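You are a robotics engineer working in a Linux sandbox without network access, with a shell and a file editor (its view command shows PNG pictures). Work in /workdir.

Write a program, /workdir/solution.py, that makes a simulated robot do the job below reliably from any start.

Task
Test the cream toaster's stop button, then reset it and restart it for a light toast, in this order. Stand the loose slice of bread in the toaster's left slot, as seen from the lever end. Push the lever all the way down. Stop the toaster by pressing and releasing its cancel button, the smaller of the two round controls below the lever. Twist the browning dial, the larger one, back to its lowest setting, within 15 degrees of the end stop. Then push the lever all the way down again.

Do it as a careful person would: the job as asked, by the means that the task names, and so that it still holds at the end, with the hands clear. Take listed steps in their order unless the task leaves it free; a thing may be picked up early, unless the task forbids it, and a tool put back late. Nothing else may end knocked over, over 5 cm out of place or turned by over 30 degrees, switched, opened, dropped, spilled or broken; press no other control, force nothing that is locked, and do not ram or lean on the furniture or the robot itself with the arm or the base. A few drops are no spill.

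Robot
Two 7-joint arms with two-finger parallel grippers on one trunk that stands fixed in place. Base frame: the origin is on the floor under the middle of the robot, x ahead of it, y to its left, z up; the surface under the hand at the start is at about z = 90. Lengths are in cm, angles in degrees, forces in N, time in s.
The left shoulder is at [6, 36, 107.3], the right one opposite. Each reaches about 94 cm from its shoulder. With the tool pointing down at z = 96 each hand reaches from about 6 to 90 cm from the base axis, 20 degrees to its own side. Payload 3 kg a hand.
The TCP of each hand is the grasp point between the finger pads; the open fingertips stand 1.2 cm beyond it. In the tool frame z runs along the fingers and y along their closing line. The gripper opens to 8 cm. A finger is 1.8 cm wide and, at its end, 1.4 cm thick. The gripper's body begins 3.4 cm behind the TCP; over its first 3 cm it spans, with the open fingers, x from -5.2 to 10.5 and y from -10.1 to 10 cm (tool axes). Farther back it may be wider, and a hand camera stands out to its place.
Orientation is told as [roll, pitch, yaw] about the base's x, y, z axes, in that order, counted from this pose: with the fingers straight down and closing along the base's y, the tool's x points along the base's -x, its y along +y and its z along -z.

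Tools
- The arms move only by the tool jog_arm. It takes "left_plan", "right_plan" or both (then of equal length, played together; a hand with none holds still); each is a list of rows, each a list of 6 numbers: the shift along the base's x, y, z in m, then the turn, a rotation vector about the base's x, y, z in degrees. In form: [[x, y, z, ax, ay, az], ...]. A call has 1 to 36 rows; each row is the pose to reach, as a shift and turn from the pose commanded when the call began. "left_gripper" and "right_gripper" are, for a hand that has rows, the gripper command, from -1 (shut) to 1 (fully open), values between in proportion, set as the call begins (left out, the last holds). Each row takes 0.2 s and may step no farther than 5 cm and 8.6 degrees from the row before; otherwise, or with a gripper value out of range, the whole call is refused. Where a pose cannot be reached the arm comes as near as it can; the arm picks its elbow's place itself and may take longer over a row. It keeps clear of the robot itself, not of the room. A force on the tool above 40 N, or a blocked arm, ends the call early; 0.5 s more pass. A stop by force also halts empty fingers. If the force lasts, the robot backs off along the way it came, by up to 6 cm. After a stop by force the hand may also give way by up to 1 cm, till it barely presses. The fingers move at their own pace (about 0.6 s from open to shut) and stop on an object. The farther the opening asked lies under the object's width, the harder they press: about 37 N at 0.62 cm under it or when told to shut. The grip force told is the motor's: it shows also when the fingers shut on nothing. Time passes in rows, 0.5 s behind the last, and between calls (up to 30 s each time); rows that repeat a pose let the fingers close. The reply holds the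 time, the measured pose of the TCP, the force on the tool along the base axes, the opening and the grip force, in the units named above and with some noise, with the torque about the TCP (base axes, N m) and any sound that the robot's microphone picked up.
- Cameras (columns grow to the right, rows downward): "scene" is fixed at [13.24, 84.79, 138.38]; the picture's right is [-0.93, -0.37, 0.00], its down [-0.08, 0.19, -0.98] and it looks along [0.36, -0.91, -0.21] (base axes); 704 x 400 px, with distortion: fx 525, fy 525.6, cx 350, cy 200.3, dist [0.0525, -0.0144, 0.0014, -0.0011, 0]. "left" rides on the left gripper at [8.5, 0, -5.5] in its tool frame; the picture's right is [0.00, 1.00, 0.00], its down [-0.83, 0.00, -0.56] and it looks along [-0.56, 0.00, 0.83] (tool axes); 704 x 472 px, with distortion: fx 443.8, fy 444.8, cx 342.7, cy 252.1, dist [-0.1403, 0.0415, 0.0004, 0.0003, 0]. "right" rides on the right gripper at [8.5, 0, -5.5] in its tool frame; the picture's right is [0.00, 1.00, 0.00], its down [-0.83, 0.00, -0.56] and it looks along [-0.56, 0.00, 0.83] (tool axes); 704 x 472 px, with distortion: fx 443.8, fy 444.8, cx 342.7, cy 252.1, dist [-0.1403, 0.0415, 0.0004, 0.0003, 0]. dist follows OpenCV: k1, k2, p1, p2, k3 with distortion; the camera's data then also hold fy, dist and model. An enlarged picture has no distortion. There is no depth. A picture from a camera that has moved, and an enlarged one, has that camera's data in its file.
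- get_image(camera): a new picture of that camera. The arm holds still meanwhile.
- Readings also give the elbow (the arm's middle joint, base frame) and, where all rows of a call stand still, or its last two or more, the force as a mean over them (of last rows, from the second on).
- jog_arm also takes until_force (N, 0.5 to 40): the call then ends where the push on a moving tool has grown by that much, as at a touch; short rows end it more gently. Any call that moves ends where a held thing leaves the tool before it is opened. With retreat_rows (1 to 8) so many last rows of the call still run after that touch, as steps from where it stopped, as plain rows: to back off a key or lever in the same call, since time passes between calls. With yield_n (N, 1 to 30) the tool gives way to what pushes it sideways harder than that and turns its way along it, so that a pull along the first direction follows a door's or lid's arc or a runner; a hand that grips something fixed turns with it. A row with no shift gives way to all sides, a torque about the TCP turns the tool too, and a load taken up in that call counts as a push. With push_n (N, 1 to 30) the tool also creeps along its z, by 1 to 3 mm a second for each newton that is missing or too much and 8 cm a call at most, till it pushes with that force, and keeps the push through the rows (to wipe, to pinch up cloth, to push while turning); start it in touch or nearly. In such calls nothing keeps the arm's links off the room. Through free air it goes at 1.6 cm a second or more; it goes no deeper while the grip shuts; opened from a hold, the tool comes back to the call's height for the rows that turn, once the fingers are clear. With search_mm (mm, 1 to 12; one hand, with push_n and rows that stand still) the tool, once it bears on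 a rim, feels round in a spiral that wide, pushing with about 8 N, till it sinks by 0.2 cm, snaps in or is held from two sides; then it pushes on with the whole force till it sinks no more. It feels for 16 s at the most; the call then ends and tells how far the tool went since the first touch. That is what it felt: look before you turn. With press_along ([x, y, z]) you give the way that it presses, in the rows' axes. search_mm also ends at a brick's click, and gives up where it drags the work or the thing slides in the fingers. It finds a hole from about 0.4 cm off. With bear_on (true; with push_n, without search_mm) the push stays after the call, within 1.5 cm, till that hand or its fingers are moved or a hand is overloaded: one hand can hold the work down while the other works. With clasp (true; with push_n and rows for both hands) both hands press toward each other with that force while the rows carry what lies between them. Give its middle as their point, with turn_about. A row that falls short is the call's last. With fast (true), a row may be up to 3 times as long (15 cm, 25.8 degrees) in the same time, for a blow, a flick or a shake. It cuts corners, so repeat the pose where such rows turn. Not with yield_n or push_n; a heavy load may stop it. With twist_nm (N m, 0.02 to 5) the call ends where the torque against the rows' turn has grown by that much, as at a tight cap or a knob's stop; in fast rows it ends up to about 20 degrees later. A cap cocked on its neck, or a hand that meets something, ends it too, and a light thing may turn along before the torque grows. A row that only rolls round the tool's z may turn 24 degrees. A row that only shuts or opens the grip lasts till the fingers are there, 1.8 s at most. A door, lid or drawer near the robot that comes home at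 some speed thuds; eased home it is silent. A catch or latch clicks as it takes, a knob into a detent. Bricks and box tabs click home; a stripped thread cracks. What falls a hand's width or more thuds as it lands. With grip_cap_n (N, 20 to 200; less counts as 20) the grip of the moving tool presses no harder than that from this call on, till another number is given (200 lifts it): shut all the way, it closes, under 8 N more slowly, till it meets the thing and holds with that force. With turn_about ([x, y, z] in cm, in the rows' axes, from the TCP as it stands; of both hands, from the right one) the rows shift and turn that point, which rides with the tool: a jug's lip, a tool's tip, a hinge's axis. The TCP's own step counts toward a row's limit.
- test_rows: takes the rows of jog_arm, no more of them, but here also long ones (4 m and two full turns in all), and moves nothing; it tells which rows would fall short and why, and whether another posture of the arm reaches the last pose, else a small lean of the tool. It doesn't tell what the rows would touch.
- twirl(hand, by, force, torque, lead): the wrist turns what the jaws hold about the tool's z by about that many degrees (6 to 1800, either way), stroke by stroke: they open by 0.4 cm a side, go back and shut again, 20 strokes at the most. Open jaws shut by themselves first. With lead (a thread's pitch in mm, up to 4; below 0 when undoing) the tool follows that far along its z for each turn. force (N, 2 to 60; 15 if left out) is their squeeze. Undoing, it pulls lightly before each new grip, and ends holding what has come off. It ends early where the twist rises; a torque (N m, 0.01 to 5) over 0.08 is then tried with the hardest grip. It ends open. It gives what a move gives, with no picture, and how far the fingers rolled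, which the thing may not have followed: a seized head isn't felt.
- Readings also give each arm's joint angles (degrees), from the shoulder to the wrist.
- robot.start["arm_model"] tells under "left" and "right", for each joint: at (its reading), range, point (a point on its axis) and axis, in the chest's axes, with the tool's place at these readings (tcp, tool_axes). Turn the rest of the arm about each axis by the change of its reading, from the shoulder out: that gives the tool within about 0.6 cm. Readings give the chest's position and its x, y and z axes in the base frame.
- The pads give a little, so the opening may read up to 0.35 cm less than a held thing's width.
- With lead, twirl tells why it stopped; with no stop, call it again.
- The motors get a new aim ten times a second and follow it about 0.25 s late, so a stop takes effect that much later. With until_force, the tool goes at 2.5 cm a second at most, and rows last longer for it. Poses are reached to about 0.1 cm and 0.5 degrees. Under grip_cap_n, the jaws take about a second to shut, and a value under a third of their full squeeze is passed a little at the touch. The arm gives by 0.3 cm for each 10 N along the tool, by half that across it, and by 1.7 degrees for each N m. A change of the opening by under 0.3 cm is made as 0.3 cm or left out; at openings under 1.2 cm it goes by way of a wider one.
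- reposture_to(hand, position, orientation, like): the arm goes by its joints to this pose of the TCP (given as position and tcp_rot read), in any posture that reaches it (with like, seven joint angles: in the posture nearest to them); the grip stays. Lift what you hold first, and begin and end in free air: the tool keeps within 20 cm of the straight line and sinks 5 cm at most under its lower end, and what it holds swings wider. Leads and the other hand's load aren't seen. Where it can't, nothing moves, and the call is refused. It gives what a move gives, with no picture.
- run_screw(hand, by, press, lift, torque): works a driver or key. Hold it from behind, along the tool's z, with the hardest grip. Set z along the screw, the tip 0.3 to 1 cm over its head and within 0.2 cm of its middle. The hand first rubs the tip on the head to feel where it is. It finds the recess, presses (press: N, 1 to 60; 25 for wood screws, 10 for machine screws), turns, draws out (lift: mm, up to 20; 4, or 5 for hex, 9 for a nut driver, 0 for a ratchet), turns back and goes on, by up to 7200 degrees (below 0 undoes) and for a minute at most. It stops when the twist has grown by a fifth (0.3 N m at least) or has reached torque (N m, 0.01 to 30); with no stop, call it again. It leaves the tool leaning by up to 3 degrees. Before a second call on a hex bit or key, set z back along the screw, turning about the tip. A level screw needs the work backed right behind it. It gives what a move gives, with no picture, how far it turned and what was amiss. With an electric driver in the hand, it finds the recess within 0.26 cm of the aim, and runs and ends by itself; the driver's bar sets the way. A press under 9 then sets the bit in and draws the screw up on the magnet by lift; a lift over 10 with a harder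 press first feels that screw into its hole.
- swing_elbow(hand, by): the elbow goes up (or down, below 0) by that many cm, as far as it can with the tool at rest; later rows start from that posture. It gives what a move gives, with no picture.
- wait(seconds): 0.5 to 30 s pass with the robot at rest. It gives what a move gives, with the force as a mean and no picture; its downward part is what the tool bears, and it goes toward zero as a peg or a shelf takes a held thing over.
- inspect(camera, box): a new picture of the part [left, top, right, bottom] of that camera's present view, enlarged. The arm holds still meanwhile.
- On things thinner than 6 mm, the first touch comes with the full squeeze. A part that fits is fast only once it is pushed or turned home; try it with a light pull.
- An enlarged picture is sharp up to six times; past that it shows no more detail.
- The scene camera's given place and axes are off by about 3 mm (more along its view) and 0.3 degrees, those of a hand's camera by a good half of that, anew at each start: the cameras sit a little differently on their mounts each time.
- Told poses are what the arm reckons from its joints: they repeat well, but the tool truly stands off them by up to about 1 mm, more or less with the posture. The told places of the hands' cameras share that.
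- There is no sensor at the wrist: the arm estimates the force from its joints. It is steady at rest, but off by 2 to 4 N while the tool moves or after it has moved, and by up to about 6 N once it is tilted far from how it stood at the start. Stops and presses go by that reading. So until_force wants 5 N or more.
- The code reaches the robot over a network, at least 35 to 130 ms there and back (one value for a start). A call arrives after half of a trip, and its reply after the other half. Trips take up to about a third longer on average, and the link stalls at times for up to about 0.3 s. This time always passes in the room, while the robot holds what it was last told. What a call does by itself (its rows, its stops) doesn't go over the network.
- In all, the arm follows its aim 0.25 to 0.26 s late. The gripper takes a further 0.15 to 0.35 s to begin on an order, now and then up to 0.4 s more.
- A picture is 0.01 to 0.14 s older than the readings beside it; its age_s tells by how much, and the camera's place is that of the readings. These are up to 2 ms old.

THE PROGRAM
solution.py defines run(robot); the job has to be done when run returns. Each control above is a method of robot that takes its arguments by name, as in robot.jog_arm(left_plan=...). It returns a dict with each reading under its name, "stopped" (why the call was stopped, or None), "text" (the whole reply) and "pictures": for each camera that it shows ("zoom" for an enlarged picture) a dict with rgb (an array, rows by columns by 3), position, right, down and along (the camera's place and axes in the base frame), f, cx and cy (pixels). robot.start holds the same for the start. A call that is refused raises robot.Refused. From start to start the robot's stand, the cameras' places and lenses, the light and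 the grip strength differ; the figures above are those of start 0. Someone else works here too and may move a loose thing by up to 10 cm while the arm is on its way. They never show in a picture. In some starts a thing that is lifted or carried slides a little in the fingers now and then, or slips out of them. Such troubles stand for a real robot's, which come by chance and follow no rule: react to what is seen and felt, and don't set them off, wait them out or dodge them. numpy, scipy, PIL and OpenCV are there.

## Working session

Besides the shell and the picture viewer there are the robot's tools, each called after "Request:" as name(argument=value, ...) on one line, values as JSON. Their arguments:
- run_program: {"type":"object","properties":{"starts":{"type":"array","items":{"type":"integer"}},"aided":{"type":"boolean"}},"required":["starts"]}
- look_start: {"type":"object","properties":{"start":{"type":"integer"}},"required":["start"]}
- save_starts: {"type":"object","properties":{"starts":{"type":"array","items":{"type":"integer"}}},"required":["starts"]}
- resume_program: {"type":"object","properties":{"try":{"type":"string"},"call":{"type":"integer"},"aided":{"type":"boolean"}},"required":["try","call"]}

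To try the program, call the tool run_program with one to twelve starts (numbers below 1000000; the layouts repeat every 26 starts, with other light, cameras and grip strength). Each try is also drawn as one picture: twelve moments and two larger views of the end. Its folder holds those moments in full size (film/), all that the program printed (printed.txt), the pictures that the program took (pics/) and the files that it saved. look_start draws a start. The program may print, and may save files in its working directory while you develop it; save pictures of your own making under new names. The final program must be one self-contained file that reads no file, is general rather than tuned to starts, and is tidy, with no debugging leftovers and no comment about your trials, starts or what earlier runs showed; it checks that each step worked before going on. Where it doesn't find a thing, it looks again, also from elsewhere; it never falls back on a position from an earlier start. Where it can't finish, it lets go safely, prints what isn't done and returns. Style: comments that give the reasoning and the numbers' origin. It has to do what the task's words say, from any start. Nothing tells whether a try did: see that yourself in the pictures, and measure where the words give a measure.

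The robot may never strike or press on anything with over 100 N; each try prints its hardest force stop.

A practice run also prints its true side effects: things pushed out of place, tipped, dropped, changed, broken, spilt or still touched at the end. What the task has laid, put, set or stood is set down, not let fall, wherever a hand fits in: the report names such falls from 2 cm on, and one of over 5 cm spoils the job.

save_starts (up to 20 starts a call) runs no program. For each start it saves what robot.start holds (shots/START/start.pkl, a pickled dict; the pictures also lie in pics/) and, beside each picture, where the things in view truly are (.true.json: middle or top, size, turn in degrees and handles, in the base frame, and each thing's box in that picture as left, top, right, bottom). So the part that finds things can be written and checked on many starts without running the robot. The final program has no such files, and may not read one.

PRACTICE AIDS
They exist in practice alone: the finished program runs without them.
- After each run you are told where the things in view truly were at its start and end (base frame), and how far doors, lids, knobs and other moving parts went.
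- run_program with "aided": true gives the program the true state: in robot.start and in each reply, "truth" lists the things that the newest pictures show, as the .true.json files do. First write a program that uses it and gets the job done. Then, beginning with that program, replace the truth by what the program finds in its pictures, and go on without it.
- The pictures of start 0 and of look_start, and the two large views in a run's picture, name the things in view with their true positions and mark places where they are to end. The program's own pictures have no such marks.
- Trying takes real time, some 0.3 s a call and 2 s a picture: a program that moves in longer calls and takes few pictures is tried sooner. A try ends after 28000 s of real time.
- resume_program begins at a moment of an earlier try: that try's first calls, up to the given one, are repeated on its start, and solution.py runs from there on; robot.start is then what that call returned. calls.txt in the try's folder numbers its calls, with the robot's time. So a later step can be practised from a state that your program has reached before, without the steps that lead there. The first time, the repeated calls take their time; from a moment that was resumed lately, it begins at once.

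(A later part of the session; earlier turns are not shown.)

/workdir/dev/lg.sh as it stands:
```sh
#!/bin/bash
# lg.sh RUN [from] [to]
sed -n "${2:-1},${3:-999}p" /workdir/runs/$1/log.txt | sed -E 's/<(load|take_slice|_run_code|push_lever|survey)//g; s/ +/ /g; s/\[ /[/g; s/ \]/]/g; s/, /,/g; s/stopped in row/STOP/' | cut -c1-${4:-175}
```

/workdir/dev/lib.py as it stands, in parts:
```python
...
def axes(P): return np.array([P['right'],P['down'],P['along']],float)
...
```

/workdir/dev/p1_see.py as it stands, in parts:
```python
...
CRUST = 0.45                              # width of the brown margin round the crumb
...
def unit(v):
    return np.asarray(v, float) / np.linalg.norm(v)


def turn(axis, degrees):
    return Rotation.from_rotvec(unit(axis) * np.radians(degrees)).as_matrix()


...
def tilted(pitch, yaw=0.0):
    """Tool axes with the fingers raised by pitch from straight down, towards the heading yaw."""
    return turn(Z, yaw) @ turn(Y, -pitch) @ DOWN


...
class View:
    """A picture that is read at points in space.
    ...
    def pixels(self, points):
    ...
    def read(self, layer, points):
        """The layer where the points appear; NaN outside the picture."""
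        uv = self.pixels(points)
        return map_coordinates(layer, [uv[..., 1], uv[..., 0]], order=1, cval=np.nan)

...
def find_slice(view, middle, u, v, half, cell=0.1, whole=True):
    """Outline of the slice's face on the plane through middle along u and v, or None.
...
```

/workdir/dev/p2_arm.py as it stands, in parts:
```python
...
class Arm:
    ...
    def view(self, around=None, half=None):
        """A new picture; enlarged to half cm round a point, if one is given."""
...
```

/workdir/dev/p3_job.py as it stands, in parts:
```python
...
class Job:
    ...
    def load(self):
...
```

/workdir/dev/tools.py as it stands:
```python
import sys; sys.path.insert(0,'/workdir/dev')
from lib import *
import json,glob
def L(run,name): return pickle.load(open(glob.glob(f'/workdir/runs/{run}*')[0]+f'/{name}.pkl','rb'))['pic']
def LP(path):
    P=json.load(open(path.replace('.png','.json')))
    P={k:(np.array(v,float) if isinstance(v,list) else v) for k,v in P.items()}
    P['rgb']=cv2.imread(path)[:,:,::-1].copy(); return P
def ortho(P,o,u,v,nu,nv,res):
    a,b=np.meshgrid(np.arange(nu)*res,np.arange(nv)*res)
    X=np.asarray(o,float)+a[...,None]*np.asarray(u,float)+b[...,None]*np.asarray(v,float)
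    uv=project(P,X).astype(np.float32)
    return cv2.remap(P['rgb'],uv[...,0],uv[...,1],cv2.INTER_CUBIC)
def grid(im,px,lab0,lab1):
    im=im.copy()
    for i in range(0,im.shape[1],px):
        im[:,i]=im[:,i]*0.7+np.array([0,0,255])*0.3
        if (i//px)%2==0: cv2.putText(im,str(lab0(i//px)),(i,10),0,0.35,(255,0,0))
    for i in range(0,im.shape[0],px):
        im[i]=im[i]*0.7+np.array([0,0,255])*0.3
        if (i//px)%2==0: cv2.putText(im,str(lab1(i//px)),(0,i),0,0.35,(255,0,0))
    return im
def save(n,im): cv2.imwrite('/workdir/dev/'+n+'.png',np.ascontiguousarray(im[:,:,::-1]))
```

View /workdir/dev/m1.png

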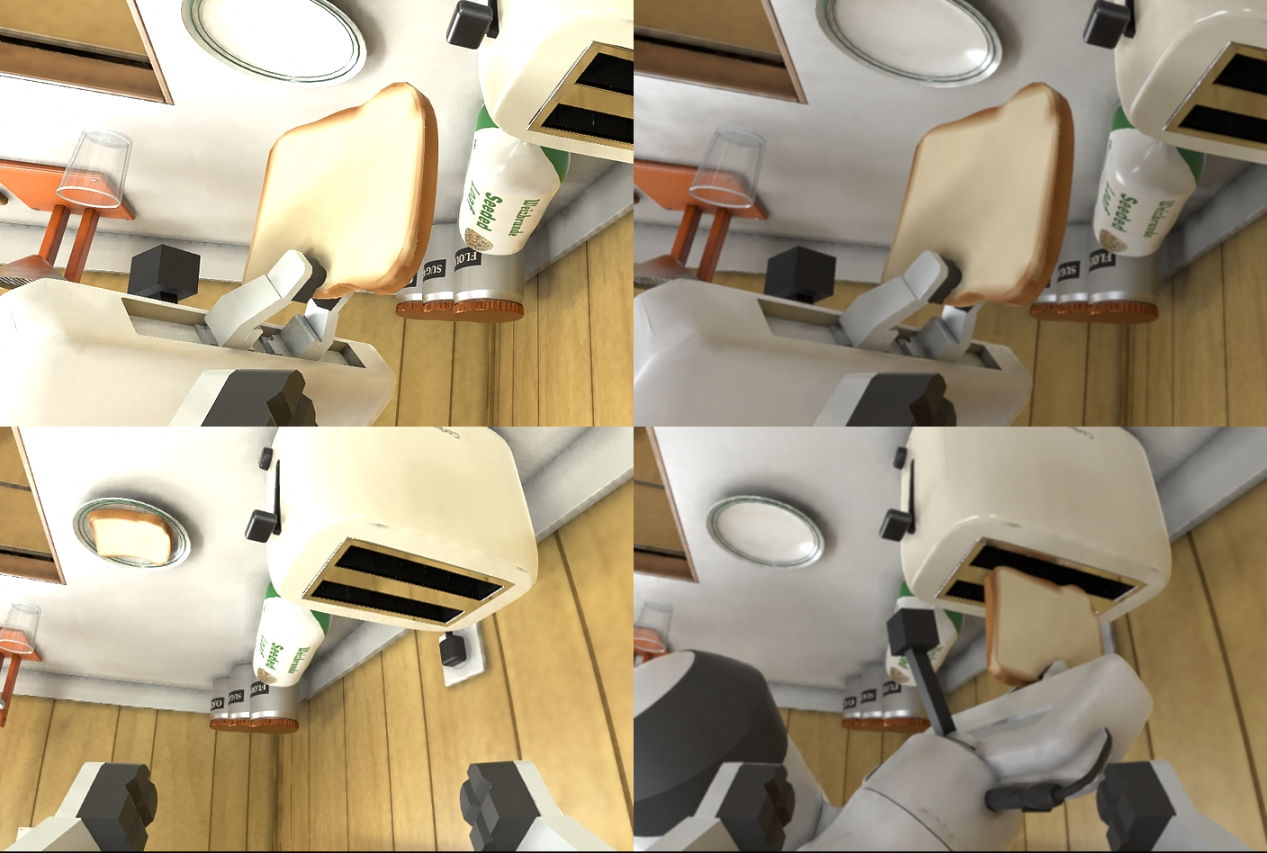

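```bash
cd /workdir/dev; cat > t10.py <<'EOF'
src=open('p1_see.py').read()
exec(src)
import tools as T, glob, re
np.set_printoptions(precision=2,suppress=True,linewidth=170)
r='016_start101'
g=View(T.LP(f'../runs/{r}/pics/000_left.png')).grey
P=T.LP(f'../runs/{r}/pics/027_zoom.png'); v=View(P,0,g)
print(g, P['rgb'].shape)
tcp=np.array([64.63,-11.95,122.04]); axes=tilted(44,45)
middle=tcp-3.5*Z+axes@Y*0.7
along=unit(np.cross(axes@Y,Z)); up=np.cross(along,axes@Y)
a,b=np.meshgrid(*[np.arange(-10,10,.1)]*2); pts=middle+a[...,None]*along+b[...,None]*up
w=np.nan_to_num(v.read(v.warmth,pts))
print(w[50:170:8,40:170:6])
im=cv2.applyColorMap((np.clip(w/1.0,0,1)*255).astype(np.uint8),cv2.COLORMAP_TURBO)
uv=v.pixels(pts).astype(np.float32); rgb=cv2.remap(P['rgb'],uv[...,0],uv[...,1],1)[:,:,::-1]
cv2.imwrite('m1.png',cv2.resize(np.hstack([im,rgb]),None,fx=2.5,fy=2.5))
EOF
python3 t10.py
```

```text
0.075 (474, 704, 3)
[[ 0.03  0.03  0.02  0.04  0.12  0.02  0.02  0.02  0.03  0.04  0.03  0.03  0.03  0.03  0.01  0.02  0.01  0.01  0.01  0.22  0.88  0.05]
 [ 0.05  0.05  0.04  0.53  0.07  0.01  0.01  0.01  0.03  0.02  0.01  0.01  0.03  0.03  0.03  0.02  0.02  0.01  0.02  0.05  0.2   1.02]
 [ 0.08  0.07  0.06  0.55  0.07  0.02  0.01  0.02  0.02  0.01  0.01  0.01  0.03  0.05  0.05  0.05  0.04  0.03  0.02  0.02  0.19  1.1 ]
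 [ 0.08  0.08  0.08  0.47  0.05  0.01  0.02  0.01  0.02  0.02  0.03  0.06  0.08  0.09  0.08  0.08  0.06  0.04  0.03  0.03  0.26  1.12]
 [ 0.07  0.08  0.08  0.44  0.03  0.03  0.02  0.03  0.05  0.07  0.11  0.13  0.12  0.1   0.09  0.09  0.07  0.06  0.05  0.03  0.32  1.11]
 [ 0.06  0.06  0.07  0.41  0.03  0.05  0.08  0.12  0.16  0.17  0.18  0.16  0.13  0.12  0.11  0.1   0.08  0.06  0.03  0.03  0.38  1.1 ]
 [ 0.07  0.08  0.07  0.37  0.08  0.14  0.2   0.25  0.25  0.24  0.2   0.17  0.15  0.14  0.12  0.09  0.07  0.05  0.03  0.03  0.42  1.17]
 [ 0.07  0.07  0.06  0.34  0.23  0.26  0.27  0.27  0.27  0.27  0.22  0.2   0.18  0.13  0.1   0.06  0.03  0.03  0.03  0.03  0.48  1.19]
 [ 0.03  0.04  0.03  0.33  0.26  0.28  0.28  0.28  0.28  0.28  0.28  0.23  0.15  0.12  0.07  0.03  0.02  0.02  0.02  0.03  0.5   1.19]
 [ 0.03  0.04  0.04  0.33  0.28  0.29  0.28 -0.03 -0.05  0.02  0.29  0.33  0.26  0.09  0.06  0.04  0.02  0.01  0.02  0.03  0.5   1.26]
 [ 0.56  0.47  0.19  0.34  0.15  0.01 -0.01 -0.03 -0.07 -0.08  0.16  0.24  0.24  0.1   0.06  0.05  0.02  0.02  0.07  0.57  0.71  1.17]
 [ 0.5   0.03  0.03  0.02  0.   -0.01 -0.01 -0.03 -0.07  0.1   0.21  0.21  0.3   0.36  0.49  0.44  0.44  0.43  0.54  0.93  1.11  0.08]
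 [ 0.03  0.04  0.03  0.01 -0.01 -0.02  0.02  0.11  0.15  0.58  0.52 -0.08  0.1   0.26  0.09  0.56  0.61  0.58  0.67  0.41  0.09  0.03]
 [ 0.03  0.01  0.01  0.01  0.12  0.12  0.11  0.3   0.59  0.23  0.04 -0.06 -0.08  0.08  0.42  0.63  0.63  0.63  0.6   0.62  0.94  1.19]
 [ 0.1   0.1   0.15  0.2   0.18  0.17  0.13  0.02  0.07  0.05  0.    0.01  0.01  0.15  0.62  0.65  0.63  0.65  0.63  0.62  0.62  0.62]]
```

View /workdir/dev/m1.png

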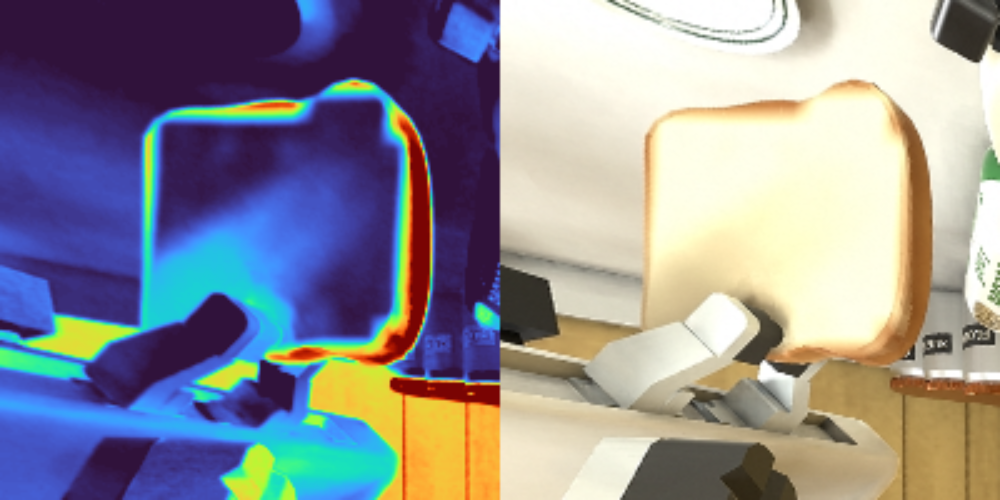

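```bash
cd /workdir; for s in 100 103 105 106 107; do echo "--- $s"; grep -nE "read_dial|lever_travel|slots_hidden|STOP|stopped|heard|search_toaster|None|shift_of" runs/016_start$s/log.txt | cut -c1-150 | awk '{printf "%s | ", $0}' | sed -E 's/ +/ /g' | cut -c1-1700; echo; done
```

```text
--- 100
3: search_toaster ([ 72.79 -10.08 -0.11], 0.39) | 15: shift_of_slice 0.56 | 26: shift_of_slice 0.25 | 35: find_slice None | 36: measure_held None | 46: shift_of_slice 0.79 | 57: shift_of_slice 0.79 | 82: slots_hidden (12.25, 0.00) | 86: lever_travel 0.20 | 89:t=108.0 push_lever<_run_code r p=[ 70.77 -10.03 100.21] e=0.91 r=[0.0, -55.2, -0.2] F=[3.7, 0.3, 2.0] g=0.0/12.9 q=[-3, 22, 26, 111, -107, 24, 113] | 94: lever_travel 7.40 | 96: slots_hidden (2.00, 1.00) | 98:t=117.0 cancel<_run_code r p=[71.03 -4.8 94.06] e=0.56 r=[0.1, -45.1, -0.4] F=[-0.1, -0.4, 0.0] g=2.98/0.0 q=[8, 31, 18, 105, -88, 24, 99] stopped | 103: lever_travel 0.20 | 106: read_dial ([ 71.35 -13.03 93.77], 100) | 115:t=140.1 reset_dial<_run_code r p=[ 71.1 -12.95 94.03] e=0.05 r=[-22.4, -39.7, 14.9] F=[3.4, -0.5, 0.9] g=2.35/20.0 q=[-6, 29, 30, 110, -88, 37, | 120:t=149.3 reset_dial<_run_code r p=[ 71.13 -13.04 93.91] e=0.11 r=[-22.0, -39.5, 14.5] F=[1.4, 0.6, -0.5] g=2.33/20.1 q=[-7, 29, 32, 110, -88, 38, | 125: read_dial ([ 71.35 -13.06 93.78], 1) | 129: lever_travel 0.20 | 132:t=163.6 push_lever<_run_code r p=[ 70.75 -10.08 100.21] e=0.91 r=[-0.4, -55.5, 0.4] F=[2.5, 0.7, 2.6] g=0.0/15.0 q=[-15, 25, 40, 112, -110, 29, 11 | 137: lever_travel 7.50 | 139: slots_hidden (2.00, 0.75) | 

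--- 103
3: search_toaster ([ 73. -10.09 1.92], 0.32) | 15: shift_of_slice 0.35 | 26: shift_of_slice 0.50 | 51: slots_hidden (13.25, 0.00) | 55: lever_travel 0.20 | 58:t=66.5 push_lever<_run_code r p=[ 71.09 -9.97 100.22] e=0.92 r=[0.1, -55.4, -0.4] F=[1.1, 0.3, -1.1] g=0.0/27.6 q=[3, 22, 19, 110, -106, 22, 114] | 63: lever_travel 7.40 | 65: slots_hidden (2.50, 0.00) | 67:t=75.2 cancel<_run_code r p=[71. -4.71 94.17] e=0.88 r=[-0.1, -44.9, -0.2] F=[-1.1, 1.5, -3.9] g=2.98/0.1 q=[13, 30, 13, 105, -85, 22, 98] stoppe | 72: lever_travel 0.20 | 75: read_dial ([ 71.71 -13.05 93.9 ], 99) | 79:t=88.0 reset_dial<_run_code r p=[ 71.38 -12.91 94.15] e=0.11 r=[-8.3, -41.5, 5.9] F=[1.5, 2.8, -2.7] g=2.33/17.0 q=[-7, 29, 28, 110, -88, 26, 88] | 84:t=98.4 reset_dial<_run_code r p=[ 71.39 -12.87 94.08] e=0.14 r=[-17.7, -40.3, 12.2] F=[3.0, 1.8, -2.6] g=2.33/16.9 q=[-3, 28, 26, 110, -86, 32, 83 | 94: read_dial ([ 71.71 -12.96 93.9 ], 17) | 98:t=121.5 reset_dial<_run_code r p=[ 71.41 -12.88 94.09] e=0.07 r=[-13.0, -41.3, 9.0] F=[-0.2, 2.2, -2.6] g=2.33/17.6 q=[-3, 28, 24, 110, -86, 28, 8 | 103: read_dial ([ 71.71 -12.87 93.9 ], 0) | 107: lever_travel 0.20 | 110:t=135.9 push_lever<_run_code r p=[ 71.11 -9.87 100.25] e=0.95 r=[0.2, -55.3, -0.5] F=[2.1, 2.6, 0.2] g=0.0/25.4 q=[-8, 24, 32, 111, -108, 26, 112 | 115: lever_travel 8.20 | 117: slots_hidden (4.00, 1.75) | 

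--- 105
3: search_toaster ([72.63 -5.18 -0.22], 0.55) | 15: shift_of_slice 0.79 | 26: shift_of_slice 0.35 | 51: slots_hidden (13.00, 0.00) | 55: lever_travel 0.20 | 58:t=67.2 push_lever<_run_code r p=[ 71.14 -5.03 100.24] e=0.94 r=[0.2, -55.4, -0.6] F=[-0.5, -0.1, 1.1] g=0.0/23.0 q=[13, 24, 13, 106, -100, 24, 111 | 63: lever_travel 7.50 | 65: slots_hidden (2.00, 1.25) | 67:t=75.8 cancel<_run_code r p=[71.12 0.21 94.19] e=0.94 r=[0.0, -45.0, -0.4] F=[-3.9, 0.3, -1.8] g=2.99/0.1 q=[21, 33, 8, 100, -79, 24, 96] stopped | 72: lever_travel 0.20 | 75: read_dial ([71.75 -8.1 93.91], 99) | 84:t=99.6 reset_dial<_run_code r p=[71.39 -7.92 94.33] e=0.26 r=[-21.6, -39.8, 14.0] F=[-4.4, 3.3, 2.2] g=2.33/16.8 q=[18, 29, 9, 105, -76, 33, 80] h | 94: read_dial ([71.75 -8.12 93.89], 13) | 98:t=125.1 reset_dial<_run_code r p=[71.45 -8.02 94.14] e=0.09 r=[-9.5, -41.5, 6.3] F=[-5.4, 0.7, 0.8] g=2.35/17.6 q=[17, 28, 6, 107, -75, 23, 85] he | 103: read_dial ([71.75 -8.08 93.9 ], 0) | 107: lever_travel 0.30 | 110:t=140.9 push_lever<_run_code r p=[ 71.16 -4.99 100.28] e=0.99 r=[0.0, -55.2, -0.3] F=[-1.1, 0.7, 2.1] g=0.0/22.8 q=[18, 24, 8, 106, -98, 23, 111] | 115: lever_travel 7.50 | 117: slots_hidden (3.00, 0.50) | 

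--- 106
3: search_toaster ([72.91 -9.99 1.92], 0.24) | 6: search_toaster ([ 72.99 -10.05 0.08], 0.60) | 18: shift_of_slice 0.56 | 29: shift_of_slice 0.50 | 54: slots_hidden (13.00, 0.00) | 58: lever_travel 0.30 | 61:t=68.4 push_lever<_run_code r p=[ 71.04 -9.99 100.2 ] e=0.91 r=[0.1, -55.4, -0.2] F=[2.2, 0.3, 3.3] g=0.0/26.6 q=[1, 22, 22, 111, -107, 23, 114] s | 66: lever_travel 7.40 | 68: slots_hidden (1.75, 1.25) | 70:t=77.1 cancel<_run_code r p=[71.04 -4.96 94.06] e=0.83 r=[0.0, -45.0, 0.1] F=[-1.3, 0.2, -0.7] g=3.03/0.1 q=[11, 30, 14, 105, -87, 22, 99] stopped | 75: lever_travel 0.30 | 78: read_dial ([ 71.67 -13.09 93.83], 100) | 82:t=91.1 reset_dial<_run_code r p=[ 71.36 -13.09 93.98] e=0.11 r=[-7.2, -41.6, 5.2] F=[0.9, 0.9, -0.1] g=2.35/20.2 q=[-9, 29, 30, 110, -89, 26, 88] | 87:t=100.5 reset_dial<_run_code r p=[ 71.37 -13. 94.1 ] e=0.08 r=[-22.1, -39.5, 14.6] F=[2.0, 3.2, 1.2] g=2.31/20.8 q=[-3, 28, 27, 110, -86, 36, 82 | 92:t=110.2 reset_dial<_run_code r p=[ 71.39 -13.1 94.06] e=0.08 r=[-2.1, -41.6, 1.6] F=[-1.1, 1.3, -0.5] g=2.35/17.6 q=[-8, 29, 27, 110, -88, 21, 90 | 97: read_dial ([ 71.67 -13.15 93.84], 32) | 101:t=123.6 reset_dial<_run_code r p=[ 71.37 -13. 94.14] e=0.13 r=[-21.9, -40.0, 14.8] F=[1.1, 4.3, 2.1] g=2.35/21.8 q=[-6, 29, 30, 110, -88, 37, 8 | 106: read_dial ([ 71.67 -13.13 93.86], 0) | 110: lever_travel 0.30 | 113:t=139.2 push_lever<_run_code r p=[ 71.07 -10.11 100.22] e=0.92 r=[-0.5, -55.4, 0.8] F=[1.3, -0.3, 1.7] g=0.0/27.0 q=[-15, 25, 39, 111, -110, 28, 1 | 118: lever_travel 7.50 | 120: slots_hidden (2.50, 0.50) | 

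--- 107
3: search_toaster ([ 68.13 -15.06 -0.35], 0.34) | 15: shift_of_slice 0.56 | 26: shift_of_slice 0.56 | 51: slots_hidden (13.00, 0.00) | 55: lever_travel 0.20 | 58:t=67.0 push_lever<_run_code r p=[ 66.23 -15.06 100.38] e=1.08 r=[0.4, -55.2, -0.5] F=[0.5, 0.0, 2.2] g=0.0/25.0 q=[-95, -35, 111, 135, -11, -20, 47 | 63: lever_travel 7.50 | 65: slots_hidden (2.00, 0.75) | 67:t=76.0 cancel<_run_code r p=[66.07 -9.82 94.11] e=1.01 r=[0.0, -44.8, -0.4] F=[-2.9, 0.1, -0.6] g=2.94/0.1 q=[-106, -34, 124, 126, -33, -8, 68] sto | 72: lever_travel 0.20 | 75: read_dial ([ 66.77 -18.09 93.92], 101) | 84:t=104.2 reset_dial<_run_code r p=[ 66.42 -17.97 94.26] e=0.17 r=[-10.9, -41.8, 7.4] F=[0.8, -0.3, -1.1] g=2.32/18.2 q=[-41, 31, 60, 123, -103, 37, | 94: read_dial ([ 66.77 -18.09 93.9 ], 18) | 98:t=128.8 reset_dial<_run_code r p=[ 66.43 -17.95 94.19] e=0.15 r=[-12.9, -41.2, 8.2] F=[-5.7, 1.5, -0.5] g=2.32/18.7 q=[-41, 32, 62, 123, -102, 40, | 103: read_dial ([ 66.77 -18.07 93.89], 0) | 107: lever_travel 0.20 | 110:t=144.1 push_lever<_run_code r p=[ 66.3 -15.01 100.37] e=1.07 r=[0.4, -55.2, -0.6] F=[1.3, -0.1, 2.1] g=0.0/25.4 q=[-94, -38, 106, 134, -27, -21, | 115: lever_travel 7.50 | 117: slots_hidden (2.25, 1.50) | 
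```

```bash
cd /workdir; dev/lg.sh 016_start100 33 58 170; echo; dev/lg.sh 016_start106 77 106 260 | sed -E 's/q=\[[^]]*\]//; s/<_run_code//'
```

```text
t=41.5 measure_held r p=[64.65 -11.94 122.02] e=0.05 r=[-0.1,-44.4,45.0] F=[2.0,3.4,0.8] g=0.77/0.1 q=[13,-6,7,118,35,31,-49] 
 PIC 6 inspect left 
 find_slice None
 measure_held None
t=45.2 look_down r p=[58.62 -40.67 109.82] e=0.02 r=[0.1,12.0,0.1] F=[2.0,2.2,-1.0] g=7.99/0.1 q=[-4,3,-1,109,-1,80,-5] 
 PIC 7 get_image right 
 find_slice outline[[53. -38.4 92.5]..[64.8 -27.2 92.5]]
t=46.7 look_down r p=[59.95 -32.47 109.75] e=0.09 r=[-0.1,12.2,-0.2] F=[1.7,-1.0,-1.6] g=7.99/0.0 q=[1,5,3,106,0,81,4] 
 PIC 8 get_image right 
 find_plate ([57.89 -34.92 90.],0.73)
 find_slice outline[[52.92 -38.12 93.02]..[64.42 -27.72 93.02]]
t=50.2 push_slice r p=[59.6 -26.79 99.14] e=0.09 r=[0.0,-13.9,80.6] F=[1.9,0.0,0.2] g=0.0/15.5 q=[1,3,6,128,18,46,-86] 
 PIC 9 get_image right 
 shift_of_slice 0.79
t=52.9 push_slice r p=[59.53 -26.7 94.01] e=0.09 r=[0.0,-13.9,80.4] F=[2.4,0.7,0.2] g=0.0/15.8 q=[1,8,7,130,20,39,-88] 
t=57.0 push_slice r p=[58.25 -34.85 92.55] e=0.11 r=[-0.2,-0.5,80.5] F=[2.2,2.9,-1.4] g=0.0/15.8 q=[0,8,1,132,0,39,-80] 
t=58.2 push_slice r p=[58.38 -34.2 94.55] e=0.04 r=[-0.2,-0.5,80.5] F=[2.8,0.5,-1.0] g=0.0/14.9 q=[1,6,1,132,0,42,-79] 
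t=61.6 look_down r p=[58.41 -40.44 109.74] e=0.08 r=[0.3,11.9,-0.1] F=[3.1,1.4,-1.2] g=7.97/0.1 q=[-3,2,-2,110,0,80,-4] 
 PIC 10 get_image right 
 find_slice outline[[52.2 -45.6 92.5]..[63.6 -35. 92.5]]
 find_plate ([57.89 -34.89 90.],0.72)
 find_slice outline[[51.89 -45.59 93.48]..[63.09 -35.19 93.48]]
t=64.6 scoop_slice r p=[57.21 -45.74 102.93] e=0.06 r=[41.9,0.1,-39.3] F=[2.0,3.2,2.3] g=5.57/0.0 q=[-9,-5,-11,136,56,48,-19] 
 PIC 11 get_image right 
 shift_of_slice 0.79
t=69.0 scoop_slice r p=[57.23 -45.69 93.98] e=0.06 r=[42.0,-0.3,-39.2] F=[2.5,1.6,1.5] g=5.57/0.1 q=[-8,5,-10,137,68,43,-34] 

 PIC 17 get_image right 
 read_dial ([71.67 -13.09 93.83],100)
t=83.7 reset_dial r p=[69.54 -13.04 94.15] e=0.17 r=[22.4,-39.7,-15.1] F=[0.3,0.2,-0.7] g=4.22/0.0  
t=85.2 reset_dial r p=[71.37 -13.24 93.92] e=0.16 r=[22.3,-39.6,-14.4] F=[0.9,0.0,0.2] g=4.22/0.2  
t=88.4 grip<reset_dial r p=[71.39 -13.12 93.96] e=0.13 r=[22.4,-39.7,-14.5] F=[1.3,2.5,2.0] g=2.35/20.8  
t=91.1 reset_dial r p=[71.36 -13.09 93.98] e=0.11 r=[-7.2,-41.6,5.2] F=[0.9,0.9,-0.1] g=2.35/20.2  STOP 7 (right hand): the torque grew by the amount asked; th
t=93.3 grip<reset_dial r p=[71.36 -13.05 93.98] e=0.04 r=[-7.2,-41.6,5.2] F=[1.4,-0.3,-0.5] g=4.22/0.1  
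t=94.7 reset_dial r p=[71.11 -13.08 94.] e=0.10 r=[22.5,-39.9,-14.8] F=[1.2,0.2,-0.2] g=4.22/0.1  
t=95.5 reset_dial r p=[71.4 -13.24 94.06] e=0.09 r=[22.4,-39.8,-14.7] F=[0.0,0.6,-1.2] g=4.22/0.1  
t=98.3 grip<reset_dial r p=[71.41 -13.19 94.07] e=0.05 r=[22.4,-39.9,-14.7] F=[0.0,1.1,-0.9] g=2.31/20.6  
t=100.5 reset_dial r p=[71.37 -13. 94.1] e=0.08 r=[-22.1,-39.5,14.6] F=[2.0,3.2,1.2] g=2.31/20.8  heard: click
t=102.5 grip<reset_dial r p=[71.33 -13.24 94.12] e=0.24 r=[-22.4,-39.7,14.7] F=[-2.7,-1.9,2.1] g=4.18/0.1  
t=104.4 reset_dial r p=[71.14 -12.93 93.99] e=0.24 r=[22.3,-39.6,-15.0] F=[-0.1,0.2,-1.1] g=4.22/0.0  
t=105.2 reset_dial r p=[71.43 -13.13 93.99] e=0.06 r=[22.4,-40.0,-14.4] F=[-1.0,1.1,-0.5] g=4.22/0.0  
t=108.0 grip<reset_dial r p=[71.43 -13.15 94.01] e=0.03 r=[22.3,-40.0,-14.4] F=[-0.7,1.1,-0.6] g=2.35/17.4  
t=110.2 reset_dial r p=[71.39 -13.1 94.06] e=0.08 r=[-2.1,-41.6,1.6] F=[-1.1,1.3,-0.5] g=2.35/17.6  STOP 6 (right hand): the torque grew by the amount asked; th
t=112.3 grip<reset_dial r p=[71.39 -13.1 94.06] e=0.00 r=[-2.1,-41.6,1.6] F=[-0.8,-0.9,-1.2] g=4.25/0.1  
t=113.8 reset_dial r p=[71.06 -13.1 94.05] e=0.06 r=[22.7,-39.8,-15.1] F=[0.9,-0.4,-0.7] g=4.25/0.0  
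t=115.3 reset_dial r p=[66.46 -13.14 94.01] e=0.07 r=[-0.2,-41.7,0.2] F=[1.2,-0.4,-0.3] g=4.25/0.0  
 PIC 18 get_image right 
 read_dial ([71.67 -13.15 93.84],32)
t=116.8 reset_dial r p=[69.5 -13.19 94.08] e=0.05 r=[22.4,-39.8,-15.0] F=[0.3,0.9,-2.4] g=4.25/0.1  
t=118.2 reset_dial r p=[71.43 -13.26 94.03] e=0.05 r=[22.3,-39.8,-14.4] F=[-0.3,-0.5,-0.6] g=4.25/0.0  
t=121.0 grip<reset_dial r p=[71.44 -13.17 94.08] e=0.10 r=[22.4,-39.8,-14.4] F=[0.4,1.8,-0.5] g=2.35/21.0  
t=123.6 reset_dial r p=[71.37 -13. 94.14] e=0.13 r=[-21.9,-40.0,14.8] F=[1.1,4.3,2.1] g=2.35/21.8  heard: click
t=126.7 grip<reset_dial r p=[71.35 -13.01 94.13] e=0.02 r=[-21.9,-40.0,14.9] F=[-0.4,-0.4,-0.2] g=4.22/0.1  
t=128.7 reset_dial r p=[71.14 -13.46 93.91] e=0.29 r=[21.9,-39.6,-14.9] F=[0.9,0.5,-1.0] g=4.22/0.0  
t=129.9 reset_dial r p=[66.46 -13.12 94.05] e=0.04 r=[-0.4,-42.0,0.2] F=[0.6,-0.2,-2.1] g=4.22/0.0  
 PIC 19 get_image right 
 read_dial ([71.67 -13.13 93.86],0)
```

```bash
cd /workdir/dev; cat > data.py <<'EOF'
"""all logged pictures with the arm poses at that time"""
import glob,re,numpy as np
from scipy.spatial.transform import Rotation
import tools as T
def nums(s): return np.array([float(x) for x in re.findall(r'-?\d+\.?\d*(?:e-?\d+)?',s)])
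def pics(pattern):
    for d in sorted(glob.glob('/workdir/runs/'+pattern)):
        try: L=open(d+'/log.txt').read().split('\n')
        except: continue
        files=[f for f in sorted(glob.glob(d+'/pics/*.png')) if '/000_' not in f]
        mount={'left':nums(L[0]),'right':nums(L[1])}
        pose={}; who={}; k=0
        for i,l in enumerate(L):
            m=re.match(r't=\S+ (\S*) ([lr]) p=(\[.*?\]) e=\S+ r=(\[.*?\])',l)
            if m:
                h='left' if m[2]=='l' else 'right'
                pose[h]=(nums(m[3]),Rotation.from_euler('xyz',nums(m[4]),degrees=True).as_matrix()@np.diag([-1.,1,-1])); last=m[1]
            m=re.match(r'  PIC \d+ (\w+) (\w+)',l)
            if m:
                after=[]
                for x in L[i+1:]:
                    if not x.startswith('    '): break
                    after.append(x.strip())
                yield dict(run=d.split('/')[-1],file=files[k],cam=m[2],zoom=m[1]=='inspect',pose=dict(pose),shift=pose[m[2]][1]@mount[m[2]],last=last,after=after,first=d+f'/pics/000_{m[2]}.png',line=l)
                k+=1
EOF
python3 -c "
import data,collections
D=list(data.pics('01[3-6]_*'))
print(len(D),collections.Counter((d['cam'],d['zoom'],d['last'].split('<')[0]) for d in D))"
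```

```text
556 Counter({('right', False, 'face_toaster'): 127, ('left', True, 'measure_held'): 86, ('right', False, 'look_down'): 71, ('right', False, 'reset_dial'): 58, ('left', False, 'insert_slice'): 51, ('left', False, 'face_toaster'): 44, ('right', False, 'push_slice'): 30, ('right', False, 'scoop_slice'): 30, ('left', False, 'watch_toaster'): 29, ('left', True, 'insert_slice'): 28, ('left', False, 'find_toaster'): 2})
```

```bash
cd /workdir/dev; cp p1_see.py p1_v1.py; cp p3_job.py p3_v2.py; cat > fs2.py <<'EOF'
CRUMB = 4.65

def find_slice2(view, middle, u, v, half):
    """Outline of the slice's face on the plane through middle along u and v, or None.

    The crumb may bleach to the grey of the counter, but the crust round it always looks warmer.
    So a square of such rises is sought at every place and angle, and then traced ray by ray.
    """
    cell = 0.2
    a, b = np.meshgrid(*[np.arange(-h, h, cell) for h in half])
    warmth = view.read(view.warmth, middle + a[..., None] * u + b[..., None] * v)
    warmth = warmth.astype(np.float32)

    def moved(layer, offset):
        return cv2.warpAffine(layer, np.column_stack([np.eye(2), -offset[:2] / cell]), a.shape[::-1])

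    sides = []
    for angle in range(0, 360, 10):
        out, along = turn(Z, angle).T[:2]
        rise = (moved(warmth, 0.35 * out) - moved(warmth, -0.55 * out)) / 0.2
        rise = np.nan_to_num(np.clip(rise, -1, 1))
        rise = np.max([moved(rise, (CRUMB + d) * out) for d in (-0.5, 0, 0.5)], 0)
        inner = np.nan_to_num(np.clip(np.abs(moved(warmth, 3.3 * out) - moved(warmth, 2.4 * out)) / 0.2, 0, 1))
        sides.append(np.mean([moved(rise, t * along) for t in np.linspace(-3.3, 3.3, 7)], 0)
                     - INNER * np.mean([moved(inner, t * along) for t in np.linspace(-2.4, 2.4, 5)], 0))
    votes = np.reshape(sides, (4, 9, *a.shape)).mean(0)
    turned, row, column = np.unravel_index(votes.argmax(), votes.shape)
    centre = middle + a[row, column] * u + b[row, column] * v
    angles = np.radians(np.arange(0, 360, 3))
    rays = np.cos(angles)[:, None] * u + np.sin(angles)[:, None] * v
    askew = angles - np.radians(10 * turned)
    square = CRUMB / (np.cos(askew) ** 8 + np.sin(askew) ** 8) ** 0.125
    radii = square[:, None] + np.arange(-1.7, 1.3, 0.05)
    profile = np.nan_to_num(view.read(view.warmth, centre + radii[..., None] * rays[:, None]))
    rise = profile[:, 12:] - profile[:, :-12] > 0.13
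    found = np.where(rise.any(1), radii[np.arange(len(rays)), 12 + rise.argmax(1)], square)
    found = square + median_filter(found - square, 5, mode="wrap")
    return centre + (found + CRUST * square / CRUMB)[:, None] * rays, votes.max()
INNER=0.5
EOF
cat > t11.py <<'EOF'
exec(open('p1_v1.py').read()); from scipy.ndimage import median_filter
exec(open('fs2.py').read())
import tools as T, data, time, functools, sys
from multiprocessing import Pool
np.set_printoptions(precision=2,suppress=True,linewidth=170)
D=[d for d in data.pics('01[3-6]_*') if d['zoom']]
def one(d):
    v=View(T.LP(d['file']),d['shift'],View(T.LP(d['first'])).grey)
    tcp,axes=d['pose']['right']; middle=tcp-3.5*Z+axes@Y*0.7
    along=unit(np.cross(axes@Y,Z)); up=np.cross(along,axes@Y)
    o1=find_slice(v,middle,along,up,(10,10),whole=False); t=time.time()
    o2,q=find_slice2(v,middle,along,up,(10,10)); t=time.time()-t
    dirs=np.array([along,-along,-up]).T
    df=None if o1 is None else (o2@dirs).max(0)-(o1@dirs).max(0)
    a,b=np.meshgrid(np.arange(-9,9,.1),np.arange(8,-9,-.1)); pts=middle+a[...,None]*along+b[...,None]*up
    uv=v.pixels(pts).astype(np.float32); im=np.ascontiguousarray(cv2.remap(T.LP(d['file'])['rgb'],uv[...,0],uv[...,1],1)[:,:,::-1])
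    for o,c in((o1,(0,160,0)),(o2,(255,0,0))):
        if o is not None: cv2.polylines(im,[np.column_stack([((o-middle)@along+9)*10,(8-(o-middle)@up)*10]).round().astype(np.int32)],True,c,1)
    cv2.putText(im,f"{d['run'][9:]} {q:.2f}",(2,10),0,.4,(0,0,255))
    return d['run'],d['file'][-12:-9],q,df,im,t
with Pool(8) as p: R=p.map(one,D)
q=np.array([r[2] for r in R]); print('q',np.sort(q)[:12],np.median(q),'t',np.mean([r[5] for r in R]))
df=np.array([r[3] for r in R if r[3] is not None]); print('diff mean',df.mean(0),'sd',df.std(0),'max',np.abs(df).max(0))
key=lambda r: 9 if r[3] is None else np.abs(r[3]-df.mean(0)).max()+(0.6-r[2])*0.5
S=sorted(R,key=key,reverse=True)[:28]
cv2.imwrite('m1.png',np.vstack([np.hstack([r[4] for r in S[k:k+7]]) for k in range(0,28,7)]))
EOF
nproc; python3 t11.py
```

```text
2
q [0.32 0.5  0.51 0.51 0.51 0.51 0.51 0.51 0.51 0.51 0.52 0.52] 0.6900051 t 0.14386977856619315
diff mean [-0.7  -0.15 -0.  ] sd [1.26 0.42 0.22] max [4.08 2.15 0.86]
```

View /workdir/dev/m1.png

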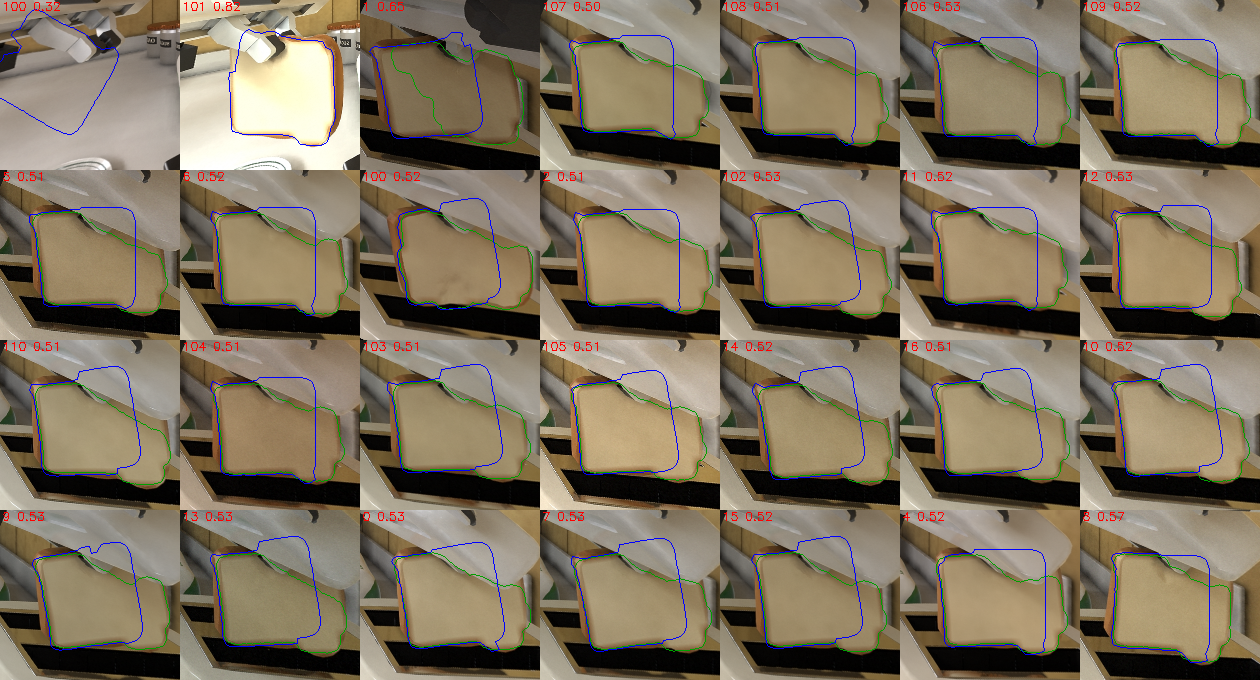

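```bash
cd /workdir; dev/lg.sh 016_start100 22 34 260; ls runs/016_start100/film; sed -n 14,24p runs/016_start100/calls.txt | cut -c1-200
cd dev; python3 - <<'EOF'
import re
s=open('data.py').read()
s=s.replace("pose={}; who={}; k=0","pose={}; k=0; plane=(np.array([0,1.,0]),0.7)")
s=s.replace("            m=re.match(r'  PIC","            if l.startswith('    measure_held ('): n=nums(l); plane=(n[:3]/np.linalg.norm(n[:3]),n[3])\n            if l.startswith('t=') and 'measure_held' in l.split()[1]: plane=(np.array([0,1.,0]),0.7)\n            m=re.match(r'  PIC")
s=s.replace("line=l)","line=l,plane=plane)")
open('data.py','w').write(s)
s=open('t11.py').read()
s=s.replace("middle=tcp-3.5*Z+axes@Y*0.7","n,off=d['plane']; middle=tcp-3.5*Z+axes@n*off").replace("axes@Y","axes@n").replace("Pool(8)","Pool(2)")
open('t11.py','w').write(s)
EOF
python3 t11.py
```

```text
 find_plate ([57.92 -34.91 90.],0.72)
 find_slice outline[[51.9 -45.51 93.48]..[63. -35.81 93.48]]
t=22.1 scoop_slice r p=[57.57 -46.12 102.94] e=0.04 r=[42.3,-0.2,-35.3] F=[2.1,2.7,0.6] g=5.59/0.1 q=[-9,-3,-12,134,55,52,-22] 
 PIC 5 get_image right 
 shift_of_slice 0.25
t=26.4 scoop_slice r p=[57.58 -46.04 93.88] e=0.06 r=[41.9,0.2,-34.7] F=[-0.2,1.1,2.9] g=5.59/0.0 q=[-8,7,-11,134,64,48,-34] 
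t=28.8 scoop_slice r p=[57.61 -42.48 95.77] e=0.06 r=[42.1,-0.1,-35.0] F=[1.4,2.6,-1.4] g=5.59/0.1 q=[-6,3,-9,137,65,45,-31] 
t=30.0 scoop_slice r p=[57.35 -42.75 95.33] e=0.07 r=[42.1,0.0,-35.1] F=[0.8,1.9,0.0] g=3.0/0.8 q=[-6,3,-9,138,65,45,-32] 
t=32.0 grip<scoop_slice r p=[57.35 -42.74 95.34] e=0.01 r=[42.1,0.0,-35.1] F=[0.7,2.0,0.3] g=0.86/1.3 q=[-6,3,-9,138,65,45,-32] 
t=36.6 scoop_slice r p=[57.31 -38.81 107.41] e=0.11 r=[-0.3,-34.9,0.0] F=[3.8,1.8,0.0] g=0.77/0.0 q=[-12,-17,10,150,16,12,-15] 
t=38.2 load r p=[57.32 -38.76 117.96] e=0.06 r=[-0.3,-34.8,0.0] F=[2.2,1.7,-0.6] g=0.77/0.1 q=[-14,-25,10,141,12,30,-12] 
t=41.5 measure_held r p=[64.65 -11.94 122.02] e=0.05 r=[-0.1,-44.4,45.0] F=[2.0,3.4,0.8] g=0.77/0.1 q=[13,-6,7,118,35,31,-49] 
 PIC 6 inspect left 
00_0s.png
01_11s.png
02_32s.png
03_45s.png
04_57s.png
05_72s.png
06_90s.png
07_103s.png
08_117s.png
09_132s.png
10_158s.png
11_167s.png
14 26.4 s jog_arm
15 28.8 s jog_arm
16 30.0 s jog_arm
17 32.0 s jog_arm
18 36.6 s jog_arm
19 38.2 s jog_arm
20 41.5 s jog_arm
21 41.6 s inspect
22 45.2 s jog_arm
23 45.3 s get_image
24 46.7 s jog_arm
q [0.32 0.51 0.51 0.52 0.52 0.53 0.53 0.53 0.54 0.54 0.54 0.54] 0.68503195 t 0.03994823129553544
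diff mean [-0.18 -0.29  0.34] sd [0.67 0.3  0.74] max [3.06 1.05 2.68]
```

View /workdir/dev/m1.png

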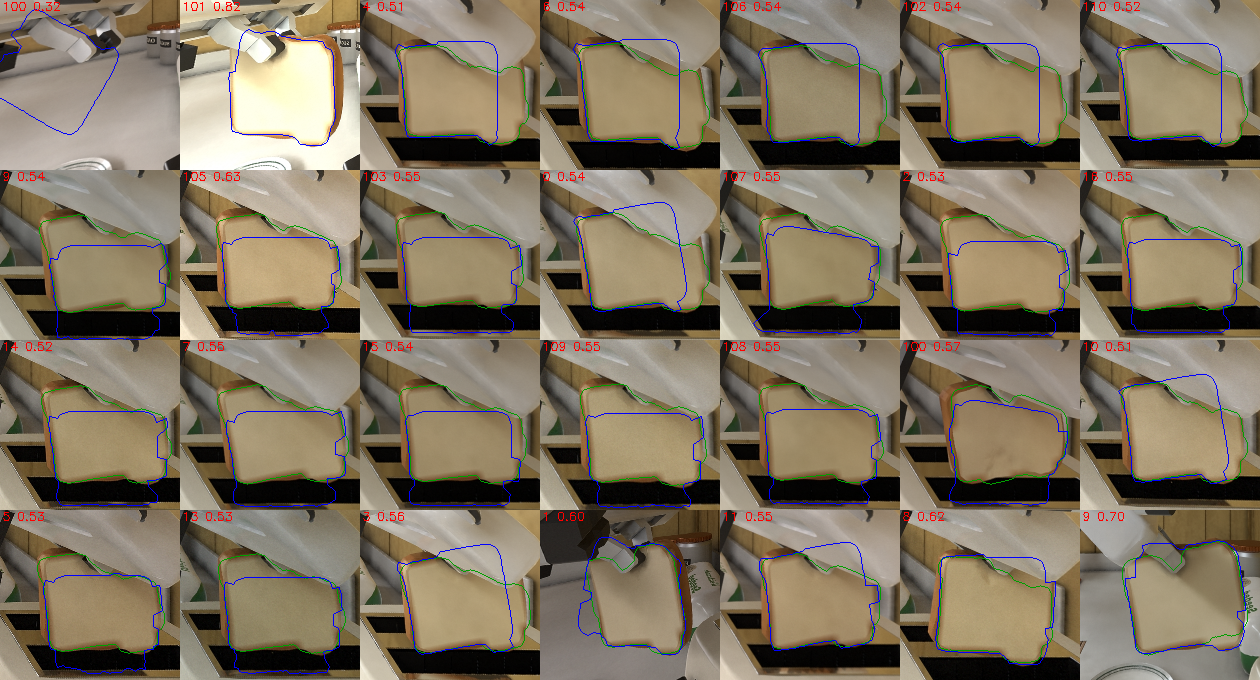

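```bash
cd /workdir; dev/lg.sh 015_start6 30 52 330 | sed -E 's/q=\[[^]]*\]//'; python3 -c "
import json
t=json.load(open('/workdir/shots/0/pics/000_right.true.json')); 
t=t if isinstance(t,list) else t.get('things',t)
print([x for x in t if 'slice' in x['name']])"; ls shots/0/pics
```

```text
t=32.5 grip<scoop_slice r p=[52.22 -47.95 95.43] e=0.00 r=[42.4,-0.1,-42.4] F=[-1.0,0.0,-1.1] g=0.84/1.5  
t=37.1 scoop_slice r p=[52.71 -44. 107.43] e=0.04 r=[0.0,-35.3,-7.8] F=[-1.9,1.0,-3.4] g=0.84/1.0  
t=38.8 load r p=[52.72 -43.98 117.99] e=0.02 r=[0.1,-35.2,-7.9] F=[-0.8,2.0,-2.1] g=0.84/0.7  
t=42.2 measure_held r p=[59.83 -17.07 122.] e=0.05 r=[0.0,-43.8,44.2] F=[-0.6,0.8,-2.9] g=0.84/0.7  
 PIC 6 inspect left ([60.9,-16.5,117.4],[[65.2,-12.6,115.8],[64.2,-11.8,118.4],[56.5,-20.3,120.7],[58.0,-21.1,113.6]],123.1)
 find_slice outline[[56.33 -19.5 112.6]..[64.5 -11.55 122.9]]
t=45.2 measure_held r p=[59.87 -17.2 122.01] e=0.09 r=[-0.4,-44.2,-0.6] F=[-0.6,0.7,-3.2] g=0.84/0.4  
 PIC 7 inspect left ([61.0,-17.4,117.5],[[66.8,-17.6,115.8],[66.7,-16.4,117.5],[55.2,-17.0,120.7],[55.7,-18.6,113.6]],123.1)
 find_slice outline[[54.98 -16.62 112.31]..[66.78 -16.41 122.61]]
 measure_held ([0.08 1. 0.],0.34)
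 PIC 8 inspect left ([61.0,-17.3,117.5],[[66.8,-17.3,116.7],[66.7,-16.2,116.7],[55.2,-17.1,120.7],[55.6,-18.5,117.2]],123.1)
 find_slice outline[[54.85 -17.35 112.]..[66.96 -16.43 122.48]]
t=48.0 insert_slice r p=[78.22 -11.95 120.3] e=0.06 r=[-0.2,-43.8,-3.9] F=[-2.4,1.1,-1.6] g=0.84/0.9  
 PIC 9 get_image left ([79.3,-12.2,115.7],[[85.0,-12.8,114.1],[85.0,-11.6,115.8],[73.6,-11.5,119.0],[73.8,-12.9,112.7]],121.3)
 update_toaster True
 PIC 10 inspect left ([79.3,-12.0,115.7],[[85.1,-12.2,115.8],[85.0,-11.0,114.1],[73.5,-11.6,119.0],[73.8,-13.0,115.5]],121.3)
 find_slice outline[[73.03 -12.07 110.09]..[86.12 -11.36 120.48]]
t=51.9 insert_slice r p=[79.11 -12.04 112.89] e=0.08 r=[0.1,-37.3,-4.2] F=[-0.8,1.4,-0.7] g=0.84/1.0  
t=54.0 grip<insert_slice r p=[79.11 -12.05 112.88] e=0.01 r=[0.0,-37.3,-4.2] F=[-0.9,1.3,-0.2] g=3.53/0.0  
t=56.3 insert_slice r p=[69.85 -12.51 118.] e=0.05 r=[0.4,-43.5,-0.8] F=[-0.7,0.0,-0.9] g=3.53/0.0  
 PIC 11 get_image left ([79.0,-11.6,107.0],[[84.9,-12.4,104.9],[84.6,-10.7,109.0],[73.2,-10.5,110.0],[73.8,-12.9,103.1]],112.6)
 slots_hidden (13.25,0.00)
t=57.9 face_toaster r p=[56.88 -15.14 115.07] e=0.07 r=[0.3,-22.8,-0.4] F=[-0.6,0.5,-1.9] g=7.98/0.1  
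[{'name': 'slice of bread', 'centre': [52.9, -40.1, 91.7], 'corners': [[57.8, -44.6, 92.1], [56.8, -34.5, 92.0], [47.2, -36.2, 92.0], [48.0, -44.8, 92.0]], 'top_z': 92.9, 'box': [251, 103, 355, 204]}]
000_left.json
000_left.png
000_left.true.json
000_right.json
000_right.png
000_right.true.json
000_scene.json
000_scene.png
000_scene.true.json
```

```bash
cd /workdir/dev; cat > t12.py <<'EOF'
exec(open('p1_v1.py').read()); from scipy.ndimage import median_filter
exec(open('fs2.py').read())
import tools as T, data
np.set_printoptions(precision=2,suppress=True,linewidth=170)
seen=set(); ims=[]; Rs=[]
for d in data.pics('01[56]_*'):
    if d['last'].startswith('look_down') and d['run'] not in seen:
        seen.add(d['run'])
        v=View(T.LP(d['file']),d['shift'],View(T.LP(d['first'])).grey)
        pl=data.nums([a for a in d['after'] if a.startswith('find_plate')][0])[:3]
        m=pl+2.6*Z
        o,q=find_slice2(v,m,X,Y,(10,10))
        a,b=np.meshgrid(np.arange(-7,7,.04),np.arange(7,-7,-.04)); pts=m+a[...,None]*X+b[...,None]*Y
        uv=v.pixels(pts).astype(np.float32); im=np.ascontiguousarray(cv2.remap(T.LP(d['file'])['rgb'],uv[...,0],uv[...,1],1)[:,:,::-1])
        cv2.polylines(im,[np.column_stack([((o-m)@X+7)*25,(7-(o-m)@Y)*25]).round().astype(np.int32)],True,(255,0,0),1)
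        cv2.putText(im,f"{d['run'][9:]} {q:.2f}",(2,12),0,.5,(0,0,255)); ims.append(im); Rs.append(q)
print(np.array(Rs))
cv2.imwrite('m1.png',np.vstack([np.hstack(ims[k:k+4]) for k in (0,12)]))
EOF
python3 t12.py
```

```text
[0.85 0.84 0.85 0.85 0.86 0.85 0.84 0.84 0.85 0.84 0.85 0.86 0.85 0.85 0.84 0.85 0.86 0.85 0.85 0.85 0.85 0.85 0.86 0.86]
```

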